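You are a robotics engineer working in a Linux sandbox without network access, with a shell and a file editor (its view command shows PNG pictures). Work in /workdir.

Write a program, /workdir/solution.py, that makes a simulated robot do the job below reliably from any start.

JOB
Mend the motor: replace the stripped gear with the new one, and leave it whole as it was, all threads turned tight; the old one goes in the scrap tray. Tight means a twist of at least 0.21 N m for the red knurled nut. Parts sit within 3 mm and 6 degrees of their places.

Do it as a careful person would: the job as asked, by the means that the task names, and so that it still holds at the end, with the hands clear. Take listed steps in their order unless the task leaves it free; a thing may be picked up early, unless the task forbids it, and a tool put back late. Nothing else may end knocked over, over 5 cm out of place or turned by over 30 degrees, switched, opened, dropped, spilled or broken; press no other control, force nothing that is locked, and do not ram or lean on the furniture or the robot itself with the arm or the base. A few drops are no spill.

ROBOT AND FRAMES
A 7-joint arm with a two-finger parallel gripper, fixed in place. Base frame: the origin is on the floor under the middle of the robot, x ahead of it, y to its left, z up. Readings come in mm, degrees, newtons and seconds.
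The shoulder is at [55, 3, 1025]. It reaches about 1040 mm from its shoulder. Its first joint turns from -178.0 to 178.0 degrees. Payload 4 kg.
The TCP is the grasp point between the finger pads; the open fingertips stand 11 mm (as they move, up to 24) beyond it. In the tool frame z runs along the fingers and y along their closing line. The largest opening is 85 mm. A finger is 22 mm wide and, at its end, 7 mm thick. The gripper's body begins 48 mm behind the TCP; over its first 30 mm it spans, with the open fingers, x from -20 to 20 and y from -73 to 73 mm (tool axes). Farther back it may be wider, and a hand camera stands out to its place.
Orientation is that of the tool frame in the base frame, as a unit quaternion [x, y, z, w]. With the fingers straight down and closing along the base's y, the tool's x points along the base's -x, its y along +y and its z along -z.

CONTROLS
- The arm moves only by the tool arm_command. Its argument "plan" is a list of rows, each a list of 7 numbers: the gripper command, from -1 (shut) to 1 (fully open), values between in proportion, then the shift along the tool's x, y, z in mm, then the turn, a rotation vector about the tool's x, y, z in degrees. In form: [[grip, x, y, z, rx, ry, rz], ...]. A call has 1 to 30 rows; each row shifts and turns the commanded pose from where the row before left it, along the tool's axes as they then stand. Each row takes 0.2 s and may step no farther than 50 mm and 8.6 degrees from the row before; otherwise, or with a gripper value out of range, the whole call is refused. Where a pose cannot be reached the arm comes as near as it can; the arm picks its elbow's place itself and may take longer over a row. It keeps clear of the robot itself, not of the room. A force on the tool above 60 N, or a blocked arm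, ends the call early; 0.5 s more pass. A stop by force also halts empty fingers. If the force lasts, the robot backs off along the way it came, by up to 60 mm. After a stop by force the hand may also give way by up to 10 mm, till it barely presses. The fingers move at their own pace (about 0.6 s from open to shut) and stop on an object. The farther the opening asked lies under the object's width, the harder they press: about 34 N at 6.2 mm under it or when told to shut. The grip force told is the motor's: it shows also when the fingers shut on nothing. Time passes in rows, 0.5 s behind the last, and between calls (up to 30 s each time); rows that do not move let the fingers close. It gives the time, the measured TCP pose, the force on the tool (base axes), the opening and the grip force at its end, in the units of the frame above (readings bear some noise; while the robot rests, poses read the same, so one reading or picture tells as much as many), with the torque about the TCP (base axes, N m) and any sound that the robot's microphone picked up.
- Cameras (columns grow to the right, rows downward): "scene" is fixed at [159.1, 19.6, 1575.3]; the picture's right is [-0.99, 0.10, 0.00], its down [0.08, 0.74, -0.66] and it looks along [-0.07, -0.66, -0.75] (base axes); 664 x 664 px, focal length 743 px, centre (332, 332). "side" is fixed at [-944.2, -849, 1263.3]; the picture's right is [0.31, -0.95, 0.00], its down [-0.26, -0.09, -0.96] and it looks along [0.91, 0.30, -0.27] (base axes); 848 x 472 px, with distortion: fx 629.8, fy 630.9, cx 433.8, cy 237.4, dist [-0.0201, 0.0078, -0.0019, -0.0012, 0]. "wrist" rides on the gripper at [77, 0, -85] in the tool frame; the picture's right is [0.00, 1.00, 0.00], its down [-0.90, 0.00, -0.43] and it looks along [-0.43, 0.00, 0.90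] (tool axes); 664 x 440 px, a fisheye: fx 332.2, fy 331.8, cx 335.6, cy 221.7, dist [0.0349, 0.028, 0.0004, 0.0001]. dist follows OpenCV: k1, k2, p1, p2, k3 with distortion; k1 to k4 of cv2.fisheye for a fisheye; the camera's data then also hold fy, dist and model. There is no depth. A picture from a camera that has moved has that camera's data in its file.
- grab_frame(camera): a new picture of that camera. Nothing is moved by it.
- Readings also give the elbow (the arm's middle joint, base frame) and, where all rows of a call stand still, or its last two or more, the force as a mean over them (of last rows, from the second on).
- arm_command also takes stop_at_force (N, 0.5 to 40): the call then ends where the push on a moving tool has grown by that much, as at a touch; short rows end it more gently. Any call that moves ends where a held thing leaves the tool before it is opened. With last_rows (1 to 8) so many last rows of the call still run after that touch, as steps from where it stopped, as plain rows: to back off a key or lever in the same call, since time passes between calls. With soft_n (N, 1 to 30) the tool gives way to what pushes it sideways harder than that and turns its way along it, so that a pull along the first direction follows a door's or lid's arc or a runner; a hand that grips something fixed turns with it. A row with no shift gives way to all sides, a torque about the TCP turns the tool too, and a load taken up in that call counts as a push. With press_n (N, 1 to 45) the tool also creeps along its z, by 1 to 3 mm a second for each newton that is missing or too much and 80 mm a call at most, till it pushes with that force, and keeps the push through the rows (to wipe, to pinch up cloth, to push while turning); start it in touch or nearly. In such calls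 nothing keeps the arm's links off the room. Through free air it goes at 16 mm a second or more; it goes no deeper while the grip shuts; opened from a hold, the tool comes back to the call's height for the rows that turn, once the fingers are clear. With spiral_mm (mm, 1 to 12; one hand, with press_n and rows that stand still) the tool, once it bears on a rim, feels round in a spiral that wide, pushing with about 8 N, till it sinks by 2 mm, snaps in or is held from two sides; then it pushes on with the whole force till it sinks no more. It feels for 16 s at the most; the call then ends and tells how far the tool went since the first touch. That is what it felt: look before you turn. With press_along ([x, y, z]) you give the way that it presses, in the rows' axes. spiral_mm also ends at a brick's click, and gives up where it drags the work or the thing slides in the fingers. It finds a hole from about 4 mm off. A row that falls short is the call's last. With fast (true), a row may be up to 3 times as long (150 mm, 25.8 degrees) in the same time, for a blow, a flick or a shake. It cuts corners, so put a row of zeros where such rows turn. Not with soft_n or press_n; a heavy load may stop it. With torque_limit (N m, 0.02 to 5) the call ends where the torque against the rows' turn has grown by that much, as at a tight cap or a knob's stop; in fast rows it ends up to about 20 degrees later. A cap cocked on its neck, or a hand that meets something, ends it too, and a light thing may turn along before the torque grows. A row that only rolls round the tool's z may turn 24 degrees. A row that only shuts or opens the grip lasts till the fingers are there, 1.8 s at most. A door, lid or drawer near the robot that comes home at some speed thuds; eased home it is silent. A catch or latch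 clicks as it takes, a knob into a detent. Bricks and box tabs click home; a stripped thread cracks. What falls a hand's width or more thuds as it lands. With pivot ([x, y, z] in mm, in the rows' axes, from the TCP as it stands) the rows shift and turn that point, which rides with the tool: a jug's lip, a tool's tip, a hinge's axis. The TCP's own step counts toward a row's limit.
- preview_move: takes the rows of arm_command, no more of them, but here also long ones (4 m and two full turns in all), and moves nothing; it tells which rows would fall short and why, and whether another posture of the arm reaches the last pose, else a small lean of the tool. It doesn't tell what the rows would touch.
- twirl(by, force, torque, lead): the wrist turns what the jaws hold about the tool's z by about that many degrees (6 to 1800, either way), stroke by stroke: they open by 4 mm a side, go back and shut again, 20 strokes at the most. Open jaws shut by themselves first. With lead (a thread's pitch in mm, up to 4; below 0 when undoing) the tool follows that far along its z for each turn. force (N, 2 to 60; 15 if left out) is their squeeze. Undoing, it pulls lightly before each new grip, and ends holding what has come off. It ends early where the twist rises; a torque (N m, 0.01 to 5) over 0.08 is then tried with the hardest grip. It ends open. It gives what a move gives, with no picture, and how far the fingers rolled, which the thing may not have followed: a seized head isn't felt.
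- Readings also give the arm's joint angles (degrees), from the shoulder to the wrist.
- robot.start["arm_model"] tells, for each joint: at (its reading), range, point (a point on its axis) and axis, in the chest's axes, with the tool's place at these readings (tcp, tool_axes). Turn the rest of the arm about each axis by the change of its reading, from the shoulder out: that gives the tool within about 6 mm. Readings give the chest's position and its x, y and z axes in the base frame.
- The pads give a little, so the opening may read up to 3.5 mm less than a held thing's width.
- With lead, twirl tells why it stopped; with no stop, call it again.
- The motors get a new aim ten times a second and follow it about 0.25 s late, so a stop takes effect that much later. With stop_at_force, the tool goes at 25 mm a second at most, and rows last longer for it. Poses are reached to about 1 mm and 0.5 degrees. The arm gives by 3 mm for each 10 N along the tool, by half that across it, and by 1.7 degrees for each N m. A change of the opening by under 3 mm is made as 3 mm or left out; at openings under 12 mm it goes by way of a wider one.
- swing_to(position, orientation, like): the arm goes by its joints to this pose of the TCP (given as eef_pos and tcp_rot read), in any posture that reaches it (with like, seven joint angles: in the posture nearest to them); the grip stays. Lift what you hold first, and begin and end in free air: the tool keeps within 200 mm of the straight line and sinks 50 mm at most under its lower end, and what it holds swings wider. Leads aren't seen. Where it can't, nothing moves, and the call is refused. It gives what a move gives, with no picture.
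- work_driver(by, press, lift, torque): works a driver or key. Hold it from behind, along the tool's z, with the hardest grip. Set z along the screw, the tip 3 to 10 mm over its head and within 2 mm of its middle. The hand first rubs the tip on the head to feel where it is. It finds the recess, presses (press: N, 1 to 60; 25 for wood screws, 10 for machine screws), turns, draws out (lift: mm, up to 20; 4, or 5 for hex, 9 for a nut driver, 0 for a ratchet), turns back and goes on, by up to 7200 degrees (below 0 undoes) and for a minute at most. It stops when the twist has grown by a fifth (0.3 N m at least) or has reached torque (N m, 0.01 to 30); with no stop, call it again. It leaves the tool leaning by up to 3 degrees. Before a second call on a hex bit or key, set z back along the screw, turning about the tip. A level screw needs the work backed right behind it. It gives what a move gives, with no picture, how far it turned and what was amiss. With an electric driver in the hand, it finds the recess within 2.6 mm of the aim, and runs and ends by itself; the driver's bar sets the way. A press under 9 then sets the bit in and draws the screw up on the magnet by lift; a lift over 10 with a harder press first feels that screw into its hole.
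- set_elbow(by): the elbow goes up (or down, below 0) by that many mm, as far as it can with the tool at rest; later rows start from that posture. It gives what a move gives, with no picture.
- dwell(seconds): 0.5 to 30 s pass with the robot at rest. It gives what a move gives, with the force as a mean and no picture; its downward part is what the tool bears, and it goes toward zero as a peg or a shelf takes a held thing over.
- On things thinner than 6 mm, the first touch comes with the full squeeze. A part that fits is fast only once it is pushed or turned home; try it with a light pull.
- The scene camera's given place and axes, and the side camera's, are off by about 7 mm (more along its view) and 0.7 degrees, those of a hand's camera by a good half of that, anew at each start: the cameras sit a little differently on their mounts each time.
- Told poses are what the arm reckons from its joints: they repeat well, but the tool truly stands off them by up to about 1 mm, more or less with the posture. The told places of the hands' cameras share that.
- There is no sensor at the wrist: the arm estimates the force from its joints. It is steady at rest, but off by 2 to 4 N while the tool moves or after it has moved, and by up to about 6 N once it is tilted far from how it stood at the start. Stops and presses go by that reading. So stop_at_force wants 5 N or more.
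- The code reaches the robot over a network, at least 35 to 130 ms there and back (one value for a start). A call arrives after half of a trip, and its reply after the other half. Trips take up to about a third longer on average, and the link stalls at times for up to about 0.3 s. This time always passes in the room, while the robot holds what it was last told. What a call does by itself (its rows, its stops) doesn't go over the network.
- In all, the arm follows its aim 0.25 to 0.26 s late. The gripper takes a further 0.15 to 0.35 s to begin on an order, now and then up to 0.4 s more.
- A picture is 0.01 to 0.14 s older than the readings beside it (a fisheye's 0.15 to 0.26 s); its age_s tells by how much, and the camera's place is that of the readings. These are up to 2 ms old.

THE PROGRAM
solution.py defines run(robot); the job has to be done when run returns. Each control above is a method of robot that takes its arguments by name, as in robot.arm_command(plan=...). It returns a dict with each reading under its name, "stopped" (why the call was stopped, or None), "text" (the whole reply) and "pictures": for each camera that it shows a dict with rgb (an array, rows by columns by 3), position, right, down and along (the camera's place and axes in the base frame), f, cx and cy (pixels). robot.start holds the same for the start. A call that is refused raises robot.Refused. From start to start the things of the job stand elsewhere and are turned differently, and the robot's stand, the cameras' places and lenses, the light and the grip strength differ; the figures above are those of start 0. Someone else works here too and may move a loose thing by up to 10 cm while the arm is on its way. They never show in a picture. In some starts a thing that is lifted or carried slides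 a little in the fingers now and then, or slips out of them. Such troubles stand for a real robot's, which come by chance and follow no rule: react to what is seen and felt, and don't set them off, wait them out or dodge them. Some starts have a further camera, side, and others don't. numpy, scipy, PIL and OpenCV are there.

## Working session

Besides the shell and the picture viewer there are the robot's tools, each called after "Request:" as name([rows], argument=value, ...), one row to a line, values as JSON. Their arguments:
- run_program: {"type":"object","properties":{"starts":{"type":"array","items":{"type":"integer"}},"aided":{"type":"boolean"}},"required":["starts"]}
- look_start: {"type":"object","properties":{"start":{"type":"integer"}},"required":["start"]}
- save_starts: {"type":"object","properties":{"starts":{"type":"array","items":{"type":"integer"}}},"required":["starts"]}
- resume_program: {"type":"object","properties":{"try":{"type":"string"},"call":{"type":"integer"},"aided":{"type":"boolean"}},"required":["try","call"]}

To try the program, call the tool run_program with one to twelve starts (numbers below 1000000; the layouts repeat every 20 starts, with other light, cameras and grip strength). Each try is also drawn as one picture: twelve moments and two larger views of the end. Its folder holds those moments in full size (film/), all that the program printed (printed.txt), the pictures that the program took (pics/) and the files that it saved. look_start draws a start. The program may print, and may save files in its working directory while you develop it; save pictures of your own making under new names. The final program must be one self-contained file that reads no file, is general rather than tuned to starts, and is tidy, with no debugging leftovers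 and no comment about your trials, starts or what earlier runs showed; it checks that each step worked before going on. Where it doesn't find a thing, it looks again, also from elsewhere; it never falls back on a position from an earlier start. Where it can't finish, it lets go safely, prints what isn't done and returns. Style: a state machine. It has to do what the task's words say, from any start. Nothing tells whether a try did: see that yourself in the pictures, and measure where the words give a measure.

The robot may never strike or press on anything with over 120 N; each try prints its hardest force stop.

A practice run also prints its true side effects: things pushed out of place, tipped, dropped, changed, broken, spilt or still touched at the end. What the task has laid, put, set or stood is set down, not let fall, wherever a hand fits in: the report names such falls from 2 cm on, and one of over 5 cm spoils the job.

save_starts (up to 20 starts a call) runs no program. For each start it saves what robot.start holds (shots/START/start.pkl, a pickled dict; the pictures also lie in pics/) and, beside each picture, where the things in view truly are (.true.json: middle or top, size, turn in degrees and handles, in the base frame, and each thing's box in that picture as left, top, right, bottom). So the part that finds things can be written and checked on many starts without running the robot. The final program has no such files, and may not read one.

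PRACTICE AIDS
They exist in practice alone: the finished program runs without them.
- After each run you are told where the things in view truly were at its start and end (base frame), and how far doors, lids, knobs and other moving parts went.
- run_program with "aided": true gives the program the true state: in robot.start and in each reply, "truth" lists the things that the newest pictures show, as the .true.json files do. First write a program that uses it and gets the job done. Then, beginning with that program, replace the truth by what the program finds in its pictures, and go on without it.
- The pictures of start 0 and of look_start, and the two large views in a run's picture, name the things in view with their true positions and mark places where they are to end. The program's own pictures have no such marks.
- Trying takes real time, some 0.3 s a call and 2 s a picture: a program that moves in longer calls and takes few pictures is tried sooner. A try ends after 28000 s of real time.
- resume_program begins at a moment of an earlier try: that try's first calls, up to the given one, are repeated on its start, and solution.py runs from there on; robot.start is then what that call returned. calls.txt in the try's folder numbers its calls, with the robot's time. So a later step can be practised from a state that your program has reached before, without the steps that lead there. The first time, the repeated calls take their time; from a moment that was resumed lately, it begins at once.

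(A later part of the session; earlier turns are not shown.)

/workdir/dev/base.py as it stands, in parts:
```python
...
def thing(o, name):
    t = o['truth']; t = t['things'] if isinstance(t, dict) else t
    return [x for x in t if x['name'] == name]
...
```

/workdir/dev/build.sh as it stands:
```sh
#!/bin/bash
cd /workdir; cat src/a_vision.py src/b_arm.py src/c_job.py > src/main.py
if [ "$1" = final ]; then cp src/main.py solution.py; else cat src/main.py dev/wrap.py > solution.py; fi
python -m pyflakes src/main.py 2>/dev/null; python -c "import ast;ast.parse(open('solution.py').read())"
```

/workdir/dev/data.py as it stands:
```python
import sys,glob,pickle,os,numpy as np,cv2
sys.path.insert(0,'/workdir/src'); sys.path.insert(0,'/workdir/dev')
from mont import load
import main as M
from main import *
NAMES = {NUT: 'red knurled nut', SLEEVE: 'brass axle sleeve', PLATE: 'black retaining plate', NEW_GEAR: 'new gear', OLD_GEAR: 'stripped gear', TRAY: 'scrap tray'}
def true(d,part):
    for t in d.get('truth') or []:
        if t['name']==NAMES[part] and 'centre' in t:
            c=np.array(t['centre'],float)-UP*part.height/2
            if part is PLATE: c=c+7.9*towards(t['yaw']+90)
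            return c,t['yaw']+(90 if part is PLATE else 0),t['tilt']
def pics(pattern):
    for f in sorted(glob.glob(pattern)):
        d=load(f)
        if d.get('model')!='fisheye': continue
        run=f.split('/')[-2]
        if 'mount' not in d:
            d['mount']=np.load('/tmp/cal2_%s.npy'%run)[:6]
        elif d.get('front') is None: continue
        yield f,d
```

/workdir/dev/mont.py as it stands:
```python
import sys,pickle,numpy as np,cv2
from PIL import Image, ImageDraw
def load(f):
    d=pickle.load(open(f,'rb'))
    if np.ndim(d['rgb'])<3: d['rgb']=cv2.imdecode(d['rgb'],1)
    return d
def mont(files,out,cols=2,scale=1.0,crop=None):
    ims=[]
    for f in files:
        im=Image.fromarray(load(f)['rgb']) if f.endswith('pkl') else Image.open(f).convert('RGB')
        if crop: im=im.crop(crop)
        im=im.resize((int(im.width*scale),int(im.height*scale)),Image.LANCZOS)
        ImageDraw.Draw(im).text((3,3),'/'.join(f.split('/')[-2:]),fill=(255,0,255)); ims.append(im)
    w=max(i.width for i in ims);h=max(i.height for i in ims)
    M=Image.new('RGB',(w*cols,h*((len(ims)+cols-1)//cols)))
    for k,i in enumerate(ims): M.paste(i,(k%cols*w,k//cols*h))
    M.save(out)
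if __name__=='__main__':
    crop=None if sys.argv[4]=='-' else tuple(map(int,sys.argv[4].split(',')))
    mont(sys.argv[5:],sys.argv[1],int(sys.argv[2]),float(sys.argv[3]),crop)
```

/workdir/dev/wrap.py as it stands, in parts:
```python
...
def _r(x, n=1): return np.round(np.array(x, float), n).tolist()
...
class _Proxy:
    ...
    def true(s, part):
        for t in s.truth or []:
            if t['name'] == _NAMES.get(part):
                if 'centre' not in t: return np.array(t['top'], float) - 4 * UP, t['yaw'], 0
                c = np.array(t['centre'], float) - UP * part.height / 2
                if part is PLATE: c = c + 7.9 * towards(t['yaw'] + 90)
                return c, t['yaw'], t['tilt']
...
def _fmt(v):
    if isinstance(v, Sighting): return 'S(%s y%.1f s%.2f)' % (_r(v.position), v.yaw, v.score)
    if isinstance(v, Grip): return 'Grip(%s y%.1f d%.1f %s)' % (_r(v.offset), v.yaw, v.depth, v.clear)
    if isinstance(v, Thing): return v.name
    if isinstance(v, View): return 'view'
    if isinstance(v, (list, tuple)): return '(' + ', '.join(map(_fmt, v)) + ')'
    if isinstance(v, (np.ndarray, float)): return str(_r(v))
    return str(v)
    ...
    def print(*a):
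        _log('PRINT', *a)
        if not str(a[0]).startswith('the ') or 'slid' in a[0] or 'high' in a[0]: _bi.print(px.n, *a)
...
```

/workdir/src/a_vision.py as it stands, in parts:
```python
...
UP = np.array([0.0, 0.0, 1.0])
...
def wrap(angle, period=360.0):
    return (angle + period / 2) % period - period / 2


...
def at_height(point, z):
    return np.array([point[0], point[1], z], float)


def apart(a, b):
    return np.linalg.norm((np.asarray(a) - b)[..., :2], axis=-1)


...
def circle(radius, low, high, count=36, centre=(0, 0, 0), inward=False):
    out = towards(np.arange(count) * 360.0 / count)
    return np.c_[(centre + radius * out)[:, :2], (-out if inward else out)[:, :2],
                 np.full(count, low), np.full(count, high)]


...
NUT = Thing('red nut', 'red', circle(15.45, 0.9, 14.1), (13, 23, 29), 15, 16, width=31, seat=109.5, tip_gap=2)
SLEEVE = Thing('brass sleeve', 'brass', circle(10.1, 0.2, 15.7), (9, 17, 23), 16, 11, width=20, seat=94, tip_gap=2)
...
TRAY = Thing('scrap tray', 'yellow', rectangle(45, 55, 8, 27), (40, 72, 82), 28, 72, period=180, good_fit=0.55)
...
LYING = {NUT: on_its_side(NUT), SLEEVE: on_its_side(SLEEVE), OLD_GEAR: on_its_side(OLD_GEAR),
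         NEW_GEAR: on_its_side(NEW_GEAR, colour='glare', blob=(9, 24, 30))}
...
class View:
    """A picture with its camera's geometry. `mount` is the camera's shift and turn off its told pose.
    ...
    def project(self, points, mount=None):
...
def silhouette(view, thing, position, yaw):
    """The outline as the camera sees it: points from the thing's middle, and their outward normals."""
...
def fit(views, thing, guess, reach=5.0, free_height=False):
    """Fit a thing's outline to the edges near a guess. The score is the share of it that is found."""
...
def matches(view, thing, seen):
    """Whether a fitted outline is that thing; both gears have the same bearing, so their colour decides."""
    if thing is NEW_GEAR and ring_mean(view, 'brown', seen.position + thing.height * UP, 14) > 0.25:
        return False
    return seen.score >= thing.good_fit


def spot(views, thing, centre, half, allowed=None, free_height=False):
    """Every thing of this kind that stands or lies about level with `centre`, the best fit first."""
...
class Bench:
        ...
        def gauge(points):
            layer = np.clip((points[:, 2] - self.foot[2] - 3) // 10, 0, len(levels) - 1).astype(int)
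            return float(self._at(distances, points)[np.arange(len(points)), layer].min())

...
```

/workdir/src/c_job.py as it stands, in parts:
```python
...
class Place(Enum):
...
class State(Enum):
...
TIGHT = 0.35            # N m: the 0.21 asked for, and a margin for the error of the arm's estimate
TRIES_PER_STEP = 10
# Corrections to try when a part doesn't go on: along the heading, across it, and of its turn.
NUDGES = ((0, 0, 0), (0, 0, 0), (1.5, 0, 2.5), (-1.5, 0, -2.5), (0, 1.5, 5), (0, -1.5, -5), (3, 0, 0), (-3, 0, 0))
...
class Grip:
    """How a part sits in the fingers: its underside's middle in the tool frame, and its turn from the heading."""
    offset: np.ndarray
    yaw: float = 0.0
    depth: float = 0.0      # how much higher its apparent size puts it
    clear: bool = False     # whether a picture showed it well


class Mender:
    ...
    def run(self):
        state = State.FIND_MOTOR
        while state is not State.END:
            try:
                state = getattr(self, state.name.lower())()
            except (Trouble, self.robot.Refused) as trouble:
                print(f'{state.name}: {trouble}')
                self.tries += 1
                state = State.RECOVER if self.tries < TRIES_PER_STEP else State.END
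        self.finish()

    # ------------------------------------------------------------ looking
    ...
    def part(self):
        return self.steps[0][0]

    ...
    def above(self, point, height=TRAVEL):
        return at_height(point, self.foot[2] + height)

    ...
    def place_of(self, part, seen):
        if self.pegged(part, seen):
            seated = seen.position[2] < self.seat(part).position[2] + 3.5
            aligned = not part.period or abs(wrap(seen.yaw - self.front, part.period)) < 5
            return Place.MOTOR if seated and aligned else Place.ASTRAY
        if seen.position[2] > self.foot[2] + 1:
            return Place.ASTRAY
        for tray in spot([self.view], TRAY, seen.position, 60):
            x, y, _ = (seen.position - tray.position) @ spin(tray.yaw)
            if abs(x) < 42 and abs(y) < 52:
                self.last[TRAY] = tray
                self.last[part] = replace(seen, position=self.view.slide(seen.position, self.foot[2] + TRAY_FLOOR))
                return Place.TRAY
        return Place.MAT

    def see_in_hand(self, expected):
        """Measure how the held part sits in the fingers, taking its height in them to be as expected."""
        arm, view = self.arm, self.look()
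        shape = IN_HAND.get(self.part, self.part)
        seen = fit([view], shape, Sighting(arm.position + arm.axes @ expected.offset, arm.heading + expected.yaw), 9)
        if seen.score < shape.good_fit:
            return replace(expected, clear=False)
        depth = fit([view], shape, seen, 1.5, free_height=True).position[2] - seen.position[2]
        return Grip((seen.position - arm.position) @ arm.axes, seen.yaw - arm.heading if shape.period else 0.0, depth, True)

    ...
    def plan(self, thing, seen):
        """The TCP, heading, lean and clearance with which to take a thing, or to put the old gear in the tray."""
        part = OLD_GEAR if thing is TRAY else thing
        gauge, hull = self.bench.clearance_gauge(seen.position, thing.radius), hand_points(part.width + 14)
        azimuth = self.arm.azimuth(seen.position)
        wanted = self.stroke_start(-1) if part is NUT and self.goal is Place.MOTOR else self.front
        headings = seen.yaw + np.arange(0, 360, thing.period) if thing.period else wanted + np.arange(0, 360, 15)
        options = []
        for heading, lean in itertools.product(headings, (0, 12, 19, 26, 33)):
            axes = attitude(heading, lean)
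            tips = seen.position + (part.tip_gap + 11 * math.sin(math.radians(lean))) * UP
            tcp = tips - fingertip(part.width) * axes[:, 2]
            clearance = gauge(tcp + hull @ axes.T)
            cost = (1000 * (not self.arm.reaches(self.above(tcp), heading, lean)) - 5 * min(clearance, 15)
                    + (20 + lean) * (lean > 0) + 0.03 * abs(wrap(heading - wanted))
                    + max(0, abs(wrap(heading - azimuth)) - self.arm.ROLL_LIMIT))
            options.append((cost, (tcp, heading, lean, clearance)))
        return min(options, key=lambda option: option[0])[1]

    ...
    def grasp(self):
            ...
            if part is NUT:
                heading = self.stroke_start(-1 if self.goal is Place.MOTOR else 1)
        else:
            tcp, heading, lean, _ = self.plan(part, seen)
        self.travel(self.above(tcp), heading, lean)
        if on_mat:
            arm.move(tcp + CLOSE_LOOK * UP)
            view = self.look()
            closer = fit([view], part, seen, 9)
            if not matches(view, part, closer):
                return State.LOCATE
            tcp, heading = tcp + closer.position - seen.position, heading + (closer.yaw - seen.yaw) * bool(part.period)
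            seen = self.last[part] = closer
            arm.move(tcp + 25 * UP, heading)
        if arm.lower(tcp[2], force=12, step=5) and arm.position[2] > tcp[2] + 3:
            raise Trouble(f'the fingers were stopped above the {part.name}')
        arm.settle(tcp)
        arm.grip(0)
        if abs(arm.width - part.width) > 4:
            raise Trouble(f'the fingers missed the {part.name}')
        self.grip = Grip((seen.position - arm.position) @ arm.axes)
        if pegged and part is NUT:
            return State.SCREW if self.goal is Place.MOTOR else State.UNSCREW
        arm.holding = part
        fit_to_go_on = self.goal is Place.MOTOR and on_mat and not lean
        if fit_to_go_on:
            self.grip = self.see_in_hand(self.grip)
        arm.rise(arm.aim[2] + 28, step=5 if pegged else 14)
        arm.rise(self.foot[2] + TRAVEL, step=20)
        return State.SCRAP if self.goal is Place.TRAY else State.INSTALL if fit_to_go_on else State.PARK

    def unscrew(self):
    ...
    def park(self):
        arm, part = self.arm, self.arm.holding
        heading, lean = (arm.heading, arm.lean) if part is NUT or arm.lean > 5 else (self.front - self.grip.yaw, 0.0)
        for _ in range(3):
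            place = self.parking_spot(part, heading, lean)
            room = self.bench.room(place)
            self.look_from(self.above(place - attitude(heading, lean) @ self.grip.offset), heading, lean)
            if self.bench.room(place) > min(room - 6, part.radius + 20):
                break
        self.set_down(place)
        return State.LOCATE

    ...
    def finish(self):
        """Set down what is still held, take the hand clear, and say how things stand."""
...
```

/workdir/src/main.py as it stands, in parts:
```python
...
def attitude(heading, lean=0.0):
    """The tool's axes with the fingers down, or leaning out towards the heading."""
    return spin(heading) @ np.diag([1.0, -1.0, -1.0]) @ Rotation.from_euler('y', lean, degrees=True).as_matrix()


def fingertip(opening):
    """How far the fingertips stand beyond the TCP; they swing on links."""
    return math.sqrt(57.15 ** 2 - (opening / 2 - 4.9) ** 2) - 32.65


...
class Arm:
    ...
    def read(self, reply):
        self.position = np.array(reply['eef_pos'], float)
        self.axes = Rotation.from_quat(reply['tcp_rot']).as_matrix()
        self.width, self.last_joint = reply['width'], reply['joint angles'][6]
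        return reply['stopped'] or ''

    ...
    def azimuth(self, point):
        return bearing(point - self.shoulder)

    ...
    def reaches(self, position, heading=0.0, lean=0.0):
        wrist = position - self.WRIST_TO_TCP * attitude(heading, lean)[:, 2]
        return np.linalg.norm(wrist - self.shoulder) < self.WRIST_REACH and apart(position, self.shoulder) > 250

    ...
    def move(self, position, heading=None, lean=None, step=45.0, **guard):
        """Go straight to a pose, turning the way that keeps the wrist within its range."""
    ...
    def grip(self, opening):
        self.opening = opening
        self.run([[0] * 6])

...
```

```bash
cd /workdir; python - <<'E'
p='src/c_job.py'; s=open(p).read()
def rep(a,b):
    global s
    assert s.count(a)==1,(s.count(a),a)
    s=s.replace(a,b)
rep("for tray in spot([self.view], TRAY, seen.position, 60):","for tray in spot([self.view], TRAY, seen.position, 160):")
rep("""TRIES_PER_STEP = 10
""","""TIP_UP = 70.0           # a lying part is turned so far; when let go, it settles on its face
TRIES_PER_STEP = 12
""")
rep("""    clear: bool = False     # whether a picture showed it well
""","""    lean: float = 0.0       # of the tool, at which it is to be set down
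    clear: bool = False     # whether a picture showed it well
""")
rep("""        return Grip((seen.position - arm.position) @ arm.axes, seen.yaw - arm.heading if shape.period else 0.0, depth, True)""",
"""        yaw = seen.yaw - arm.heading if shape.period else 0.0
        return Grip((seen.position - arm.position) @ arm.axes, yaw, depth, clear=True)""")
rep("""        headings = seen.yaw + np.arange(0, 360, thing.period) if thing.period else wanted + np.arange(0, 360, 15)
        options = []
        for heading, lean in itertools.product(headings, (0, 12, 19, 26, 33)):
            axes = attitude(heading, lean)
            tips = seen.position + (part.tip_gap + 11 * math.sin(math.radians(lean))) * UP
            tcp = tips - fingertip(part.width) * axes[:, 2]
            clearance = gauge(tcp + hull @ axes.T)
            cost = (1000 * (not self.arm.reaches(self.above(tcp), heading, lean)) - 5 * min(clearance, 15)
                    + (20 + lean) * (lean > 0) + 0.03 * abs(wrap(heading - wanted))
                    + max(0, abs(wrap(heading - azimuth)) - self.arm.ROLL_LIMIT))
""","""        period = LYING[part].period if seen.lying else thing.period
        headings = seen.yaw + np.arange(0, 360, period) if period else wanted + np.arange(0, 360, 15)
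        options = []
        for heading, lean in itertools.product(headings, (-25, -15, 45) if seen.lying else (0, 12, 19, 26, 33)):
            axes = attitude(heading, lean)
            if seen.lying:
                tips = seen.position + part.width / 2 * UP + 4.5 * axes[:, 2]
            else:
                tips = seen.position + (part.tip_gap + 11 * math.sin(math.radians(lean))) * UP
            tcp = tips - fingertip(part.width) * axes[:, 2]
            clearance = gauge(tcp + hull @ axes.T)
            cost = (1000 * (not self.arm.reaches(self.above(tcp), heading, lean)) - 5 * min(clearance, 15)
                    + (20 + lean) * (lean > 0) + 0.03 * abs(wrap(heading - wanted))
                    + max(0, abs(wrap(heading - azimuth)) - self.arm.ROLL_LIMIT))
""")
rep("""            closer = fit([view], part, seen, 9)
            if not matches(view, part, closer):
                return State.LOCATE
            tcp, heading = tcp + closer.position - seen.position, heading + (closer.yaw - seen.yaw) * bool(part.period)
            seen = self.last[part] = closer
            arm.move(tcp + 25 * UP, heading)
""","""            closer = next((s for s in spot([view], part, seen.position, 60) if apart(s.position, seen.position) < 12), None)
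            if not closer:
                return State.LOCATE
            period = (LYING[part] if closer.lying else part).period
            turn = wrap(closer.yaw - seen.yaw, period) if period else 0.0
            self.last[part] = closer
            if closer.lying != seen.lying or abs(turn) > 15:
                return self.again(State.GRASP)
            tcp, heading, seen = tcp + closer.position - seen.position, heading + turn, closer
            arm.move(tcp + 25 * UP, heading)
""")
rep("""        self.grip = Grip((seen.position - arm.position) @ arm.axes)
""","""        self.grip = Grip((seen.position - arm.position) @ arm.axes, lean=lean)
        if seen.lying:
            self.grip.lean -= math.copysign(TIP_UP, lean)
            self.grip.offset += part.width / 2 * UP @ arm.axes - 12 * UP @ attitude(0, self.grip.lean)
""")
rep("""        return State.SCRAP if self.goal is Place.TRAY else State.INSTALL if fit_to_go_on else State.PARK
""","""        if self.goal is Place.TRAY and not seen.lying:
            return State.SCRAP
        return State.INSTALL if fit_to_go_on else State.PARK
""")
rep("""        heading, lean = (arm.heading, arm.lean) if part is NUT or arm.lean > 5 else (self.front - self.grip.yaw, 0.0)
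""","""        heading, lean = self.front - self.grip.yaw, self.grip.lean
        if lean > 0:
            heading = arm.heading if arm.lean > 0 else arm.azimuth(self.foot)
        elif part is NUT and not lean:
            heading = arm.heading
""")
rep("""        self.tries += 1
        return State.GRASP if self.tries < TRIES_PER_STEP else State.END
""","""        return self.again(State.GRASP)
""")
rep("""                self.tries += 1
                state = State.RECOVER if self.tries < TRIES_PER_STEP else State.END
        self.finish()
""","""                state = self.again(State.RECOVER)
        self.finish()

    def again(self, state):
        \"\"\"Count a try at the present step, and give up after too many.\"\"\"
        self.tries += 1
        return state if self.tries < TRIES_PER_STEP else State.END
""")
open(p,'w').write(s)
p='dev/wrap.py'; s=open(p).read()
s=s.replace("'S(%s y%.1f s%.2f)' % (_r(v.position), v.yaw, v.score)","'S(%s y%.1f s%.2f%s)' % (_r(v.position), v.yaw, v.score, ' LYING' * v.lying)")
open(p,'w').write(s)
E
dev/build.sh; cat > /tmp/t.py <<'E'
import sys; sys.path.insert(0,'/workdir/dev')
from data import *
ims=[]
for n in (307,315,303):
    d=load('/workdir/runs/009_start12/p%03d.pkl'%n); v=View(d,d['mount']); t=true(d,SLEEVE)
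    ss=spot([v],SLEEVE,at_height(t[0],741.5),60); print([(s.position.round(1),round(s.yaw),round(s.score,2),s.lying) for s in ss])
    s=ss[0]; px=v.project(s.position+10*UP); k=5; A=np.array([[k,0,200-k*px[0]],[0,k,200-k*px[1]]])
    im=cv2.warpAffine(d['rgb'],A,(400,400),flags=cv2.INTER_CUBIC)
    for p in v.project(s.position+silhouette(v,LYING[SLEEVE] if s.lying else SLEEVE,s.position,s.yaw)[0]): cv2.circle(im,tuple(np.round(A@[*p,1]).astype(int)),1,(0,255,0),-1)
    ims.append(im)
cv2.imwrite('/tmp/m.png',np.hstack(ims)[...,::-1])
E
python /tmp/t.py; grep -E "STATE|^ > see|PRINT" runs/009_start1/log.txt runs/009_start2/log.txt | cut -d: -f2- | awk "/new gear', 'MOTOR/{f=1} /red nut', 'MAT/{f=0} f" | cut -c1-170 | grep -v "STATE locate"
```

```text
[(array([ 289.7, -281.9,  741.5]), -22, 0.97, True)]
[(array([ 289.9, -282.1,  741.5]), -21, 0.97, True)]
[(array([ 290.4, -282.4,  741.5]), -21, 0.88, True), (array([ 290.6, -283.2,  741.5]), 0, 0.78, False)]
STATE grasp ('new gear', 'MOTOR') tries 1 cpu 9
STATE park ('new gear', 'MOTOR') tries 1 cpu 9
STATE grasp ('new gear', 'MOTOR') tries 2 cpu 9
 > see_in_hand (Grip([0.2, -0.0, 24.5] y0.0 d0.0 False)) -> Grip([0.4, 0.0, 24.5] y0.0 d-0.6 True) 
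STATE install ('new gear', 'MOTOR') tries 2 cpu 10
 > see_in_hand (Grip([0.4, 0.0, 24.5] y0.0 d-0.6 True)) -> Grip([0.5, -0.1, 24.5] y0.0 d-0.7 True) 
PRINT the new gear is on the motor
STATE grasp ('retaining plate', 'MOTOR') tries 1 cpu 11
 > see_in_hand (Grip([-0.3, 0.1, 29.2] y0.0 d0.0 False)) -> Grip([-0.2, -0.4, 29.2] y0.1 d-1.1 True) 
STATE install ('retaining plate', 'MOTOR') tries 1 cpu 11
 > see_in_hand (Grip([-0.2, -0.4, 29.2] y0.1 d-1.1 True)) -> Grip([0.1, -0.4, 29.2] y0.3 d-1.1 True) 
PRINT the retaining plate is on the motor
STATE grasp ('brass sleeve', 'MOTOR') tries 1 cpu 21
 > see_in_hand (Grip([0.5, -0.2, 26.4] y0.0 d0.0 False)) -> Grip([0.8, -0.2, 26.4] y0.0 d-0.1 True) 
STATE install ('brass sleeve', 'MOTOR') tries 1 cpu 21
 > see_in_hand (Grip([0.8, -0.2, 26.4] y0.0 d-0.1 True)) -> Grip([1.0, -0.4, 26.4] y0.0 d-0.7 True) 
PRINT the brass sleeve is on the motor
STATE grasp ('red nut', 'MOTOR') tries 1 cpu 22
 > see_in_hand (Grip([-0.7, -0.0, 25.6] y0.0 d0.0 False)) -> Grip([-0.3, 0.3, 25.6] y0.0 d0.6 True) 
STATE install ('red nut', 'MOTOR') tries 1 cpu 22
 > see_in_hand (Grip([-0.3, 0.3, 25.6] y0.0 d0.6 True)) -> Grip([-0.1, 0.1, 25.6] y0.0 d-0.6 True) 
STATE screw ('red nut', 'MOTOR') tries 1 cpu 22
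STATE tighten ('red nut', 'MOTOR') tries 1 cpu 22
PRINT the red nut is on the motor
PRINT the stripped gear is in the scrap tray
PRINT The motor is mended: new gear in, nut tight, stripped gear in the scrap tray.
STATE grasp ('new gear', 'MOTOR') tries 1 cpu 10
STATE park ('new gear', 'MOTOR') tries 1 cpu 10
STATE grasp ('new gear', 'MOTOR') tries 2 cpu 10
 > see_in_hand (Grip([0.6, 0.1, 23.9] y0.0 d0.0 False)) -> Grip([1.4, 0.2, 23.9] y0.0 d-0.1 True) 
STATE install ('new gear', 'MOTOR') tries 2 cpu 10
 > see_in_hand (Grip([1.4, 0.2, 23.9] y0.0 d-0.1 True)) -> Grip([1.7, 0.2, 23.9] y0.0 d-1.1 True) 
PRINT the new gear is on the motor
STATE grasp ('retaining plate', 'MOTOR') tries 1 cpu 11
 > see_in_hand (Grip([-0.1, -0.1, 29.6] y0.0 d0.0 False)) -> Grip([0.1, -0.2, 29.6] y0.1 d-1.4 True) 
STATE install ('retaining plate', 'MOTOR') tries 1 cpu 11
 > see_in_hand (Grip([0.1, -0.2, 29.6] y0.1 d-1.4 True)) -> Grip([1.0, 0.1, 29.6] y5.8 d-3.2 True) 
PRINT the retaining plate is on the motor
STATE grasp ('brass sleeve', 'MOTOR') tries 1 cpu 25
 > see_in_hand (Grip([-0.2, -0.1, 26.5] y0.0 d0.0 False)) -> Grip([0.6, 0.3, 26.5] y0.0 d0.4 True) 
STATE install ('brass sleeve', 'MOTOR') tries 1 cpu 25
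 > see_in_hand (Grip([0.6, 0.3, 26.5] y0.0 d0.4 True)) -> Grip([0.8, -0.0, 26.5] y0.0 d-1.3 True) 
PRINT the brass sleeve is on the motor
STATE grasp ('red nut', 'MOTOR') tries 1 cpu 25
 > see_in_hand (Grip([0.3, 0.1, 25.2] y0.0 d0.0 False)) -> Grip([0.5, -0.1, 25.2] y0.0 d0.0 True) 
STATE install ('red nut', 'MOTOR') tries 1 cpu 25
 > see_in_hand (Grip([0.5, -0.1, 25.2] y0.0 d0.0 True)) -> Grip([0.2, -0.0, 25.2] y0.0 d-0.1 True) 
STATE screw ('red nut', 'MOTOR') tries 1 cpu 26
STATE tighten ('red nut', 'MOTOR') tries 1 cpu 26
PRINT the red nut is on the motor
PRINT the stripped gear is in the scrap tray
PRINT The motor is mended: new gear in, nut tight, stripped gear in the scrap tray.
```

View /tmp/m.png

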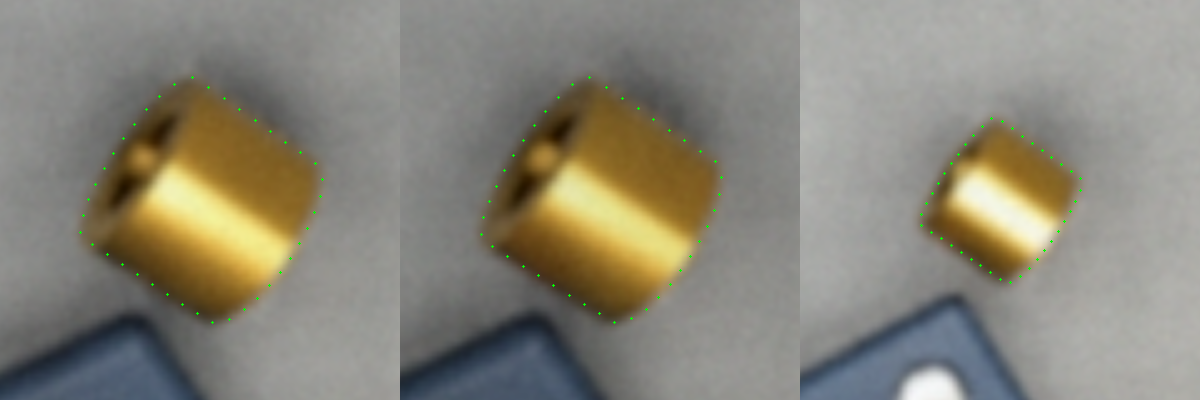

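Request:
run_program(starts=[12,8,0,3,4,5,6,7,9,10,11,13], aided=true)

```text
start 12: the program ran to its end; ended at 604 s after 386 calls; force stops 0; side effects: none; picture: runs/010_start12/film.png
truly, at the start (base frame, mm): new gear middle [86.0, -463.0, 748.0], turned 146.0 degrees; gear middle [277.0, -427.0, 812.0], turned -135.0 degrees; gear middle [315.0, -389.0, 812.0], turned -135.0 degrees; black retaining plate middle [279.0, -391.0, 828.0], turned -135.0 degrees; brass axle sleeve middle [285.0, -397.0, 844.0], turned -135.0 degrees; red knurled nut middle [285.0, -397.0, 859.0], turned -135.0 degrees; stripped gear middle [263.0, -375.0, 812.0], turned -135.0 degrees; scrap tray top [412.0, -298.0, 746.0], turned -135.0 degrees; scrap tray middle [412.0, -298.0, 756.0], turned -135.0 degrees; leaflet middle [482.0, -596.0, 875.0], turned -136.0 degrees; red lead plug middle [529.0, -214.0, 748.0], turned -135.0 degrees; red rig lead middle [464.0, -98.0, 745.0]
truly, at the end (base frame, mm): new gear middle [263.0, -375.0, 812.0], turned -124.0 degrees; gear middle [277.0, -427.0, 812.0], turned -135.0 degrees; gear middle [315.0, -389.0, 812.0], turned -135.0 degrees; black retaining plate middle [280.0, -391.0, 828.0], turned -136.0 degrees; brass axle sleeve middle [285.0, -397.0, 844.0], turned -180.0 degrees; red knurled nut middle [285.0, -397.0, 859.0], turned 24.0 degrees; stripped gear middle [412.0, -298.0, 752.0], turned 45.0 degrees; scrap tray top [412.0, -298.0, 746.0], turned -135.0 degrees; scrap tray middle [412.0, -298.0, 756.0], turned -135.0 degrees; red lead plug middle [529.0, -214.0, 748.0], turned -135.0 degrees; red rig lead middle [464.0, -98.0, 745.0]; red lead plug middle [580.0, -163.0, 748.0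], turned -135.0 degrees; leaflet middle [482.0, -596.0, 875.0], turned -136.0 degrees; yellow lead plug middle [625.0, -119.0, 748.0], turned -135.0 degrees; yellow rig lead middle [560.0, -2.0, 745.0]; yellow lead plug middle [676.0, -68.0, 748.0], turned -135.0 degrees
305 the red nut has slid in the fingers
386 The motor is mended: new gear in, nut tight, stripped gear in the scrap tray.

start 8: the program ran to its end; ended at 592 s after 368 calls; force stops 0; side effects: none; picture: runs/010_start8/film.png
truly, at the start (base frame, mm): new gear middle [675.0, -378.0, 748.0], turned -86.0 degrees; gear middle [648.0, -256.0, 812.0], turned -90.0 degrees; gear middle [648.0, -202.0, 812.0], turned -90.0 degrees; black retaining plate middle [624.0, -229.0, 828.0], turned -90.0 degrees; brass axle sleeve middle [632.0, -229.0, 844.0], turned -90.0 degrees; red knurled nut middle [632.0, -229.0, 859.0], turned -90.0 degrees; stripped gear middle [601.0, -229.0, 812.0], turned -90.0 degrees; scrap tray top [652.0, -69.0, 746.0], turned -90.0 degrees; yellow rig lead middle [547.0, 244.0, 745.0]; red rig lead middle [547.0, 109.0, 745.0]; yellow lead plug middle [676.0, 208.0, 748.0], turned -90.0 degrees; red lead plug middle [676.0, 145.0, 748.0], turned -90.0 degrees; yellow lead plug middle [676.0, 280.0, 748.0], turned -90.0 degrees; red lead plug middle [676.0, 73.0, 748.0], turned -90.0 degrees
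truly, at the end (base frame, mm): new gear middle [601.0, -229.0, 812.0], turned -42.0 degrees; gear middle [648.0, -256.0, 812.0], turned -90.0 degrees; gear middle [648.0, -202.0, 812.0], turned -90.0 degrees; black retaining plate middle [625.0, -229.0, 828.0], turned -90.0 degrees; brass axle sleeve middle [633.0, -229.0, 844.0], turned -90.0 degrees; red knurled nut middle [632.0, -229.0, 859.0], turned 47.0 degrees; stripped gear middle [652.0, -68.0, 752.0], turned -89.0 degrees; scrap tray top [652.0, -69.0, 746.0], turned -90.0 degrees; scrap tray middle [652.0, -69.0, 756.0], turned -90.0 degrees; red lead plug middle [676.0, 73.0, 748.0], turned -90.0 degrees; leaflet middle [861.0, -229.0, 875.0], turned -94.0 degrees; red rig lead middle [547.0, 109.0, 745.0]; red lead plug middle [676.0, 145.0, 748.0], turned -90.0 degrees; yellow lead plug middle [676.0, 208.0, 748.0], turned -90.0 degrees; yellow rig lead middle [547.0, 244.0, 745.0]; yellow lead plug middle [676.0, 280.0, 748.0], turned -90.0 degrees
368 The motor is mended: new gear in, nut tight, stripped gear in the scrap tray.

start 0: the program ran to its end; ended at 607 s after 384 calls; force stops 0; side effects: none; picture: runs/010_start0/film.png
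truly, at the start (base frame, mm): new gear middle [132.0, -686.0, 748.0], turned 176.0 degrees; gear middle [171.0, -603.0, 812.0], turned -135.0 degrees; gear middle [209.0, -565.0, 812.0], turned -135.0 degrees; black retaining plate middle [173.0, -568.0, 828.0], turned -135.0 degrees; brass axle sleeve middle [179.0, -574.0, 844.0], turned -135.0 degrees; red knurled nut middle [179.0, -574.0, 859.0], turned -135.0 degrees; stripped gear middle [157.0, -552.0, 812.0], turned -135.0 degrees; scrap tray top [54.0, -506.0, 746.0], turned -180.0 degrees; scrap tray middle [54.0, -506.0, 756.0], turned -180.0 degrees
truly, at the end (base frame, mm): new gear middle [157.0, -552.0, 812.0], turned 134.0 degrees; gear middle [171.0, -603.0, 812.0], turned -135.0 degrees; gear middle [209.0, -565.0, 812.0], turned -135.0 degrees; black retaining plate middle [174.0, -568.0, 828.0], turned -135.0 degrees; brass axle sleeve middle [179.0, -574.0, 844.0], turned -120.0 degrees; red knurled nut middle [179.0, -574.0, 859.0], turned 65.0 degrees; stripped gear middle [56.0, -507.0, 752.0], turned 0.0 degrees; scrap tray top [54.0, -506.0, 746.0], turned -180.0 degrees; scrap tray middle [54.0, -506.0, 756.0], turned -180.0 degrees; green driver board middle [-45.0, -773.0, 761.0], turned -45.0 degrees; leaflet middle [363.0, -741.0, 875.0], turned -136.0 degrees; black interface board middle [-107.0, -835.0, 761.0], turned -45.0 degrees; board rest middle [-105.0, -837.0, 749.0], turned -135.0 degrees; red rig lead middle [358.0, -275.0, 745.0]; red lead plug middle [423.0, -391.0, 748.0], turned -135.0 degrees
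181 GRASP: the fingers missed the new gear
302 the red nut has slid in the fingers
384 The motor is mended: new gear in, nut tight, stripped gear in the scrap tray.

start 3: the program ran to its end; ended at 576 s after 347 calls; force stops 0; side effects: none; picture: runs/010_start3/film.png
truly, at the start (base frame, mm): new gear middle [156.0, -637.0, 748.0], turned 69.0 degrees; gear middle [277.0, -568.0, 812.0], turned -135.0 degrees; gear middle [315.0, -530.0, 812.0], turned -135.0 degrees; black retaining plate middle [279.0, -533.0, 828.0], turned -135.0 degrees; brass axle sleeve middle [285.0, -538.0, 844.0], turned -135.0 degrees; red knurled nut middle [285.0, -538.0, 859.0], turned -135.0 degrees; stripped gear middle [263.0, -516.0, 812.0], turned -135.0 degrees; scrap tray top [124.0, -489.0, 746.0], turned 84.0 degrees
truly, at the end (base frame, mm): new gear middle [263.0, -516.0, 812.0], turned 129.0 degrees; gear middle [277.0, -568.0, 812.0], turned -135.0 degrees; gear middle [315.0, -530.0, 812.0], turned -135.0 degrees; black retaining plate middle [280.0, -533.0, 828.0], turned -135.0 degrees; brass axle sleeve middle [285.0, -539.0, 844.0], turned 180.0 degrees; red knurled nut middle [285.0, -538.0, 859.0], turned 161.0 degrees; stripped gear middle [124.0, -490.0, 752.0], turned -96.0 degrees; scrap tray top [124.0, -489.0, 746.0], turned 84.0 degrees; scrap tray middle [124.0, -489.0, 756.0], turned 84.0 degrees; green driver board middle [62.0, -738.0, 761.0], turned -45.0 degrees; black interface board middle [-1.0, -800.0, 761.0], turned -45.0 degrees; board rest middle [1.0, -802.0, 749.0], turned -135.0 degrees; leaflet middle [490.0, -727.0, 875.0], turned -130.0 degrees
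135 GRASP: the retaining plate slipped out of the fingers
347 The motor is mended: new gear in, nut tight, stripped gear in the scrap tray.

start 4: the program ran to its end; ended at 610 s after 366 calls; force stops 0; side effects: none; picture: runs/010_start4/film.png
truly, at the start (base frame, mm): new gear middle [189.0, -762.0, 748.0], turned -59.0 degrees; gear middle [241.0, -674.0, 812.0], turned -135.0 degrees; gear middle [279.0, -636.0, 812.0], turned -135.0 degrees; black retaining plate middle [244.0, -639.0, 828.0], turned -135.0 degrees; brass axle sleeve middle [249.0, -644.0, 844.0], turned -135.0 degrees; red knurled nut middle [249.0, -644.0, 859.0], turned -135.0 degrees; stripped gear middle [228.0, -622.0, 812.0], turned -135.0 degrees; scrap tray top [377.0, -545.0, 746.0], turned -135.0 degrees; red rig lead middle [429.0, -345.0, 745.0]
truly, at the end (base frame, mm): new gear middle [228.0, -622.0, 812.0], turned -59.0 degrees; gear middle [241.0, -674.0, 812.0], turned -135.0 degrees; gear middle [279.0, -636.0, 812.0], turned -135.0 degrees; black retaining plate middle [244.0, -639.0, 828.0], turned -135.0 degrees; brass axle sleeve middle [250.0, -644.0, 844.0], turned 165.0 degrees; red knurled nut middle [249.0, -644.0, 859.0], turned 116.0 degrees; stripped gear middle [377.0, -546.0, 752.0], turned -136.0 degrees; scrap tray top [377.0, -545.0, 746.0], turned -135.0 degrees; scrap tray middle [377.0, -545.0, 756.0], turned -135.0 degrees; red lead plug middle [494.0, -462.0, 748.0], turned -135.0 degrees; red rig lead middle [429.0, -345.0, 745.0]; red lead plug middle [545.0, -411.0, 748.0], turned -135.0 degrees; leaflet middle [442.0, -826.0, 875.0], turned -127.0 degrees; yellow lead plug middle [589.0, -366.0, 748.0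], turned -135.0 degrees; yellow rig lead middle [524.0, -250.0, 745.0]; yellow lead plug middle [640.0, -315.0, 748.0], turned -135.0 degrees
366 The motor is mended: new gear in, nut tight, stripped gear in the scrap tray.

start 5: the program ran to its end; ended at 619 s after 342 calls; force stops 0; side effects: none; picture: runs/010_start5/film.png
truly, at the start (base frame, mm): new gear middle [270.0, -415.0, 748.0], turned -116.0 degrees; gear middle [241.0, -603.0, 812.0], turned -135.0 degrees; gear middle [279.0, -565.0, 812.0], turned -135.0 degrees; black retaining plate middle [244.0, -568.0, 828.0], turned -135.0 degrees; brass axle sleeve middle [249.0, -574.0, 844.0], turned -135.0 degrees; red knurled nut middle [249.0, -574.0, 859.0], turned -135.0 degrees; stripped gear middle [228.0, -552.0, 812.0], turned -135.0 degrees; scrap tray top [377.0, -475.0, 746.0], turned -135.0 degrees; scrap tray middle [377.0, -475.0, 756.0], turned -135.0 degrees; red rig lead middle [429.0, -275.0, 745.0]; red lead plug middle [494.0, -391.0, 748.0], turned -135.0 degrees
truly, at the end (base frame, mm): new gear middle [228.0, -552.0, 812.0], turned -146.0 degrees; gear middle [241.0, -603.0, 812.0], turned -135.0 degrees; gear middle [279.0, -565.0, 812.0], turned -135.0 degrees; black retaining plate middle [244.0, -568.0, 828.0], turned -134.0 degrees; brass axle sleeve middle [250.0, -574.0, 844.0], turned -123.0 degrees; red knurled nut middle [249.0, -574.0, 859.0], turned 2.0 degrees; stripped gear middle [377.0, -475.0, 752.0], turned -136.0 degrees; scrap tray top [377.0, -475.0, 746.0], turned -135.0 degrees; scrap tray middle [377.0, -475.0, 756.0], turned -135.0 degrees; red lead plug middle [494.0, -391.0, 748.0], turned -135.0 degrees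; leaflet middle [420.0, -728.0, 875.0], turned -138.0 degrees; red rig lead middle [429.0, -275.0, 745.0]; red lead plug middle [545.0, -340.0, 748.0], turned -135.0 degrees; yellow lead plug middle [589.0, -296.0, 748.0], turned -135.0 degrees; yellow rig lead middle [524.0, -179.0, 745.0]; yellow lead plug middle [640.0, -245.0, 748.0], turned -135.0 degrees
342 The motor is mended: new gear in, nut tight, stripped gear in the scrap tray.

start 6: the program ran to its end; ended at 551 s after 347 calls; force stops 0; side effects: none; picture: runs/010_start6/film.png
truly, at the start (base frame, mm): new gear middle [84.0, -670.0, 748.0], turned -49.0 degrees; gear middle [206.0, -639.0, 812.0], turned -135.0 degrees; gear middle [244.0, -601.0, 812.0], turned -135.0 degrees; black retaining plate middle [209.0, -603.0, 828.0], turned -135.0 degrees; brass axle sleeve middle [214.0, -609.0, 844.0], turned -135.0 degrees; red knurled nut middle [214.0, -609.0, 859.0], turned -135.0 degrees; stripped gear middle [192.0, -587.0, 812.0], turned -135.0 degrees; scrap tray top [342.0, -510.0, 746.0], turned -135.0 degrees
truly, at the end (base frame, mm): new gear middle [193.0, -587.0, 812.0], turned -49.0 degrees; gear middle [206.0, -639.0, 812.0], turned -135.0 degrees; gear middle [244.0, -601.0, 812.0], turned -135.0 degrees; black retaining plate middle [209.0, -603.0, 828.0], turned -135.0 degrees; brass axle sleeve middle [215.0, -609.0, 844.0], turned 167.0 degrees; red knurled nut middle [214.0, -609.0, 859.0], turned 69.0 degrees; stripped gear middle [342.0, -509.0, 752.0], turned -135.0 degrees; scrap tray top [342.0, -510.0, 746.0], turned -135.0 degrees; scrap tray middle [342.0, -510.0, 756.0], turned -135.0 degrees; red lead plug middle [459.0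, -426.0, 748.0], turned -135.0 degrees; red rig lead middle [393.0, -310.0, 745.0]; leaflet middle [410.0, -766.0, 875.0], turned -128.0 degrees; red lead plug middle [510.0, -375.0, 748.0], turned -135.0 degrees; yellow lead plug middle [554.0, -331.0, 748.0], turned -135.0 degrees; yellow rig lead middle [489.0, -214.0, 745.0]; yellow lead plug middle [605.0, -280.0, 748.0], turned -135.0 degrees
347 The motor is mended: new gear in, nut tight, stripped gear in the scrap tray.

start 7: the program ran to its end; ended at 755 s after 458 calls; force stops 0; side effects: none; picture: runs/010_start7/film.png
truly, at the start (base frame, mm): new gear middle [246.0, -792.0, 748.0], turned 112.0 degrees; gear middle [277.0, -639.0, 812.0], turned -135.0 degrees; gear middle [315.0, -601.0, 812.0], turned -135.0 degrees; black retaining plate middle [279.0, -603.0, 828.0], turned -135.0 degrees; brass axle sleeve middle [285.0, -609.0, 844.0], turned -135.0 degrees; red knurled nut middle [285.0, -609.0, 859.0], turned -135.0 degrees; stripped gear middle [263.0, -587.0, 812.0], turned -135.0 degrees; scrap tray top [412.0, -510.0, 746.0], turned -135.0 degrees
truly, at the end (base frame, mm): new gear middle [263.0, -587.0, 812.0], turned 112.0 degrees; gear middle [277.0, -639.0, 812.0], turned -135.0 degrees; gear middle [315.0, -601.0, 812.0], turned -135.0 degrees; black retaining plate middle [280.0, -604.0, 828.0], turned -135.0 degrees; brass axle sleeve middle [285.0, -609.0, 844.0], turned -12.0 degrees; red knurled nut middle [285.0, -609.0, 859.0], turned 17.0 degrees; stripped gear middle [413.0, -510.0, 752.0], turned -135.0 degrees; scrap tray top [412.0, -510.0, 746.0], turned -135.0 degrees; scrap tray middle [412.0, -510.0, 756.0], turned -135.0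 degrees; red lead plug middle [529.0, -426.0, 748.0], turned -135.0 degrees; red rig lead middle [464.0, -310.0, 745.0]; red lead plug middle [580.0, -375.0, 748.0], turned -135.0 degrees; leaflet middle [487.0, -810.0, 875.0], turned -136.0 degrees; yellow lead plug middle [625.0, -331.0, 748.0], turned -135.0 degrees; yellow rig lead middle [560.0, -215.0, 745.0]; yellow lead plug middle [676.0, -280.0, 748.0], turned -135.0 degrees
291 GRASP: the fingers missed the brass sleeve
316 the brass sleeve has slid in the fingers
458 The motor is mended: new gear in, nut tight, stripped gear in the scrap tray.

start 9: the program ran to its end; ended at 538 s after 337 calls; force stops 0; side effects: none; picture: runs/010_start9/film.png
truly, at the start (base frame, mm): new gear middle [500.0, -391.0, 748.0], turned 166.0 degrees; gear middle [598.0, -306.0, 812.0], turned -90.0 degrees; gear middle [598.0, -252.0, 812.0], turned -90.0 degrees; black retaining plate middle [574.0, -279.0, 828.0], turned -90.0 degrees; brass axle sleeve middle [582.0, -279.0, 844.0], turned -90.0 degrees; red knurled nut middle [582.0, -279.0, 859.0], turned -90.0 degrees; stripped gear middle [551.0, -279.0, 812.0], turned -90.0 degrees; scrap tray top [602.0, -119.0, 746.0], turned -90.0 degrees; scrap tray middle [602.0, -119.0, 756.0], turned -90.0 degrees; red rig lead middle [497.0, 59.0, 745.0]; red lead plug middle [626.0, 23.0, 748.0], turned -90.0 degrees; red lead plug middle [626.0, 95.0, 748.0], turned -90.0 degrees; yellow rig lead middle [497.0, 194.0, 745.0]; yellow lead plug middle [626.0, 158.0, 748.0], turned -90.0 degrees
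truly, at the end (base frame, mm): new gear middle [551.0, -279.0, 812.0], turned 166.0 degrees; gear middle [598.0, -306.0, 812.0], turned -90.0 degrees; gear middle [598.0, -252.0, 812.0], turned -90.0 degrees; black retaining plate middle [575.0, -279.0, 828.0], turned -90.0 degrees; brass axle sleeve middle [583.0, -279.0, 844.0], turned -90.0 degrees; red knurled nut middle [582.0, -279.0, 859.0], turned 43.0 degrees; stripped gear middle [602.0, -119.0, 752.0], turned -89.0 degrees; scrap tray top [602.0, -119.0, 746.0], turned -90.0 degrees; scrap tray middle [602.0, -119.0, 756.0], turned -90.0 degrees; red lead plug middle [626.0, 23.0, 748.0], turned -90.0 degrees; red rig lead middle [497.0, 59.0, 745.0]; red lead plug middle [626.0, 95.0, 748.0], turned -90.0 degrees; leaflet middle [845.0, -274.0, 875.0], turned -83.0 degrees; yellow lead plug middle [626.0, 158.0, 748.0], turned -90.0 degrees; yellow rig lead middle [497.0, 194.0, 745.0]; yellow lead plug middle [626.0, 230.0, 748.0], turned -90.0 degrees
337 The motor is mended: new gear in, nut tight, stripped gear in the scrap tray.

start 10: the program ran to its end; ended at 545 s after 339 calls; force stops 0; side effects: none; picture: runs/010_start10/film.png
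truly, at the start (base frame, mm): new gear middle [36.0, -575.0, 748.0], turned -61.0 degrees; gear middle [206.0, -639.0, 812.0], turned -135.0 degrees; gear middle [244.0, -601.0, 812.0], turned -135.0 degrees; black retaining plate middle [209.0, -603.0, 828.0], turned -135.0 degrees; brass axle sleeve middle [214.0, -609.0, 844.0], turned -135.0 degrees; red knurled nut middle [214.0, -609.0, 859.0], turned -135.0 degrees; stripped gear middle [192.0, -587.0, 812.0], turned -135.0 degrees; scrap tray top [342.0, -510.0, 746.0], turned -135.0 degrees
truly, at the end (base frame, mm): new gear middle [192.0, -587.0, 812.0], turned -61.0 degrees; gear middle [206.0, -639.0, 812.0], turned -135.0 degrees; gear middle [244.0, -601.0, 812.0], turned -135.0 degrees; black retaining plate middle [209.0, -604.0, 828.0], turned -135.0 degrees; brass axle sleeve middle [215.0, -609.0, 844.0], turned 180.0 degrees; red knurled nut middle [214.0, -609.0, 859.0], turned 72.0 degrees; stripped gear middle [343.0, -510.0, 752.0], turned -136.0 degrees; scrap tray top [342.0, -510.0, 746.0], turned -135.0 degrees; scrap tray middle [342.0, -510.0, 756.0], turned -135.0 degrees; red lead plug middle [459.0, -426.0, 748.0], turned -135.0 degrees; leaflet middle [378.0, -759.0, 875.0], turned -136.0 degrees; red rig lead middle [393.0, -310.0, 745.0]; red lead plug middle [510.0, -375.0, 748.0], turned -135.0 degrees; yellow lead plug middle [554.0, -331.0, 748.0], turned -135.0 degrees; yellow rig lead middle [489.0, -214.0, 745.0]; yellow lead plug middle [605.0, -280.0, 748.0], turned -135.0 degrees
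339 The motor is mended: new gear in, nut tight, stripped gear in the scrap tray.

start 11: the program ran to its end; ended at 651 s after 406 calls; force stops 0; side effects: none; picture: runs/010_start11/film.png
truly, at the start (base frame, mm): new gear middle [341.0, -722.0, 748.0], turned 115.0 degrees; gear middle [277.0, -639.0, 812.0], turned -135.0 degrees; gear middle [315.0, -601.0, 812.0], turned -135.0 degrees; black retaining plate middle [279.0, -603.0, 828.0], turned -135.0 degrees; brass axle sleeve middle [285.0, -609.0, 844.0], turned -135.0 degrees; red knurled nut middle [285.0, -609.0, 859.0], turned -135.0 degrees; stripped gear middle [263.0, -587.0, 812.0], turned -135.0 degrees; scrap tray top [412.0, -510.0, 746.0], turned -135.0 degrees
truly, at the end (base frame, mm): new gear middle [263.0, -587.0, 812.0], turned 112.0 degrees; gear middle [277.0, -639.0, 812.0], turned -135.0 degrees; gear middle [315.0, -601.0, 812.0], turned -135.0 degrees; black retaining plate middle [280.0, -604.0, 828.0], turned -135.0 degrees; brass axle sleeve middle [285.0, -610.0, 844.0], turned 165.0 degrees; red knurled nut middle [285.0, -609.0, 859.0], turned 45.0 degrees; stripped gear middle [412.0, -510.0, 752.0], turned -136.0 degrees; scrap tray top [412.0, -510.0, 746.0], turned -135.0 degrees; scrap tray middle [412.0, -510.0, 756.0], turned -135.0 degrees; red lead plug middle [529.0, -426.0, 748.0], turned -135.0 degrees; red rig lead middle [464.0, -310.0, 745.0]; red lead plug middle [580.0, -375.0, 748.0], turned -135.0 degrees; leaflet middle [482.0, -802.0, 875.0], turned -131.0 degrees; yellow lead plug middle [625.0, -331.0, 748.0], turned -135.0 degrees; yellow rig lead middle [560.0, -215.0, 745.0]; yellow lead plug middle [676.0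, -280.0, 748.0], turned -135.0 degrees
183 GRASP: the fingers missed the new gear
406 The motor is mended: new gear in, nut tight, stripped gear in the scrap tray.

start 13: the program ran to its end; ended at 563 s after 346 calls; force stops 0; side effects: none; picture: runs/010_start13/film.png
truly, at the start (base frame, mm): new gear middle [129.0, -604.0, 748.0], turned 125.0 degrees; gear middle [241.0, -533.0, 812.0], turned -135.0 degrees; gear middle [279.0, -495.0, 812.0], turned -135.0 degrees; black retaining plate middle [244.0, -497.0, 828.0], turned -135.0 degrees; brass axle sleeve middle [250.0, -503.0, 844.0], turned -135.0 degrees; red knurled nut middle [250.0, -503.0, 859.0], turned -135.0 degrees; stripped gear middle [228.0, -481.0, 812.0], turned -135.0 degrees; scrap tray top [135.0, -438.0, 746.0], turned -122.0 degrees; scrap tray middle [135.0, -438.0, 756.0], turned -122.0 degrees; green driver board middle [26.0, -702.0, 761.0], turned -45.0 degrees
truly, at the end (base frame, mm): new gear middle [228.0, -481.0, 812.0], turned 124.0 degrees; gear middle [241.0, -533.0, 812.0], turned -135.0 degrees; gear middle [279.0, -495.0, 812.0], turned -135.0 degrees; black retaining plate middle [244.0, -497.0, 828.0], turned -136.0 degrees; brass axle sleeve middle [250.0, -503.0, 844.0], turned 28.0 degrees; red knurled nut middle [250.0, -503.0, 859.0], turned 75.0 degrees; stripped gear middle [135.0, -437.0, 752.0], turned -121.0 degrees; scrap tray top [135.0, -438.0, 746.0], turned -122.0 degrees; scrap tray middle [135.0, -438.0, 756.0], turned -122.0 degrees; green driver board middle [26.0, -702.0, 761.0], turned -45.0 degrees; leaflet middle [444.0, -689.0, 875.0], turned -127.0 degrees; black interface board middle [-36.0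, -764.0, 761.0], turned -45.0 degrees; board rest middle [-34.0, -766.0, 749.0], turned -135.0 degrees; red rig lead middle [429.0, -204.0, 745.0]; red lead plug middle [494.0, -320.0, 748.0], turned -135.0 degrees
346 The motor is mended: new gear in, nut tight, stripped gear in the scrap tray.
```

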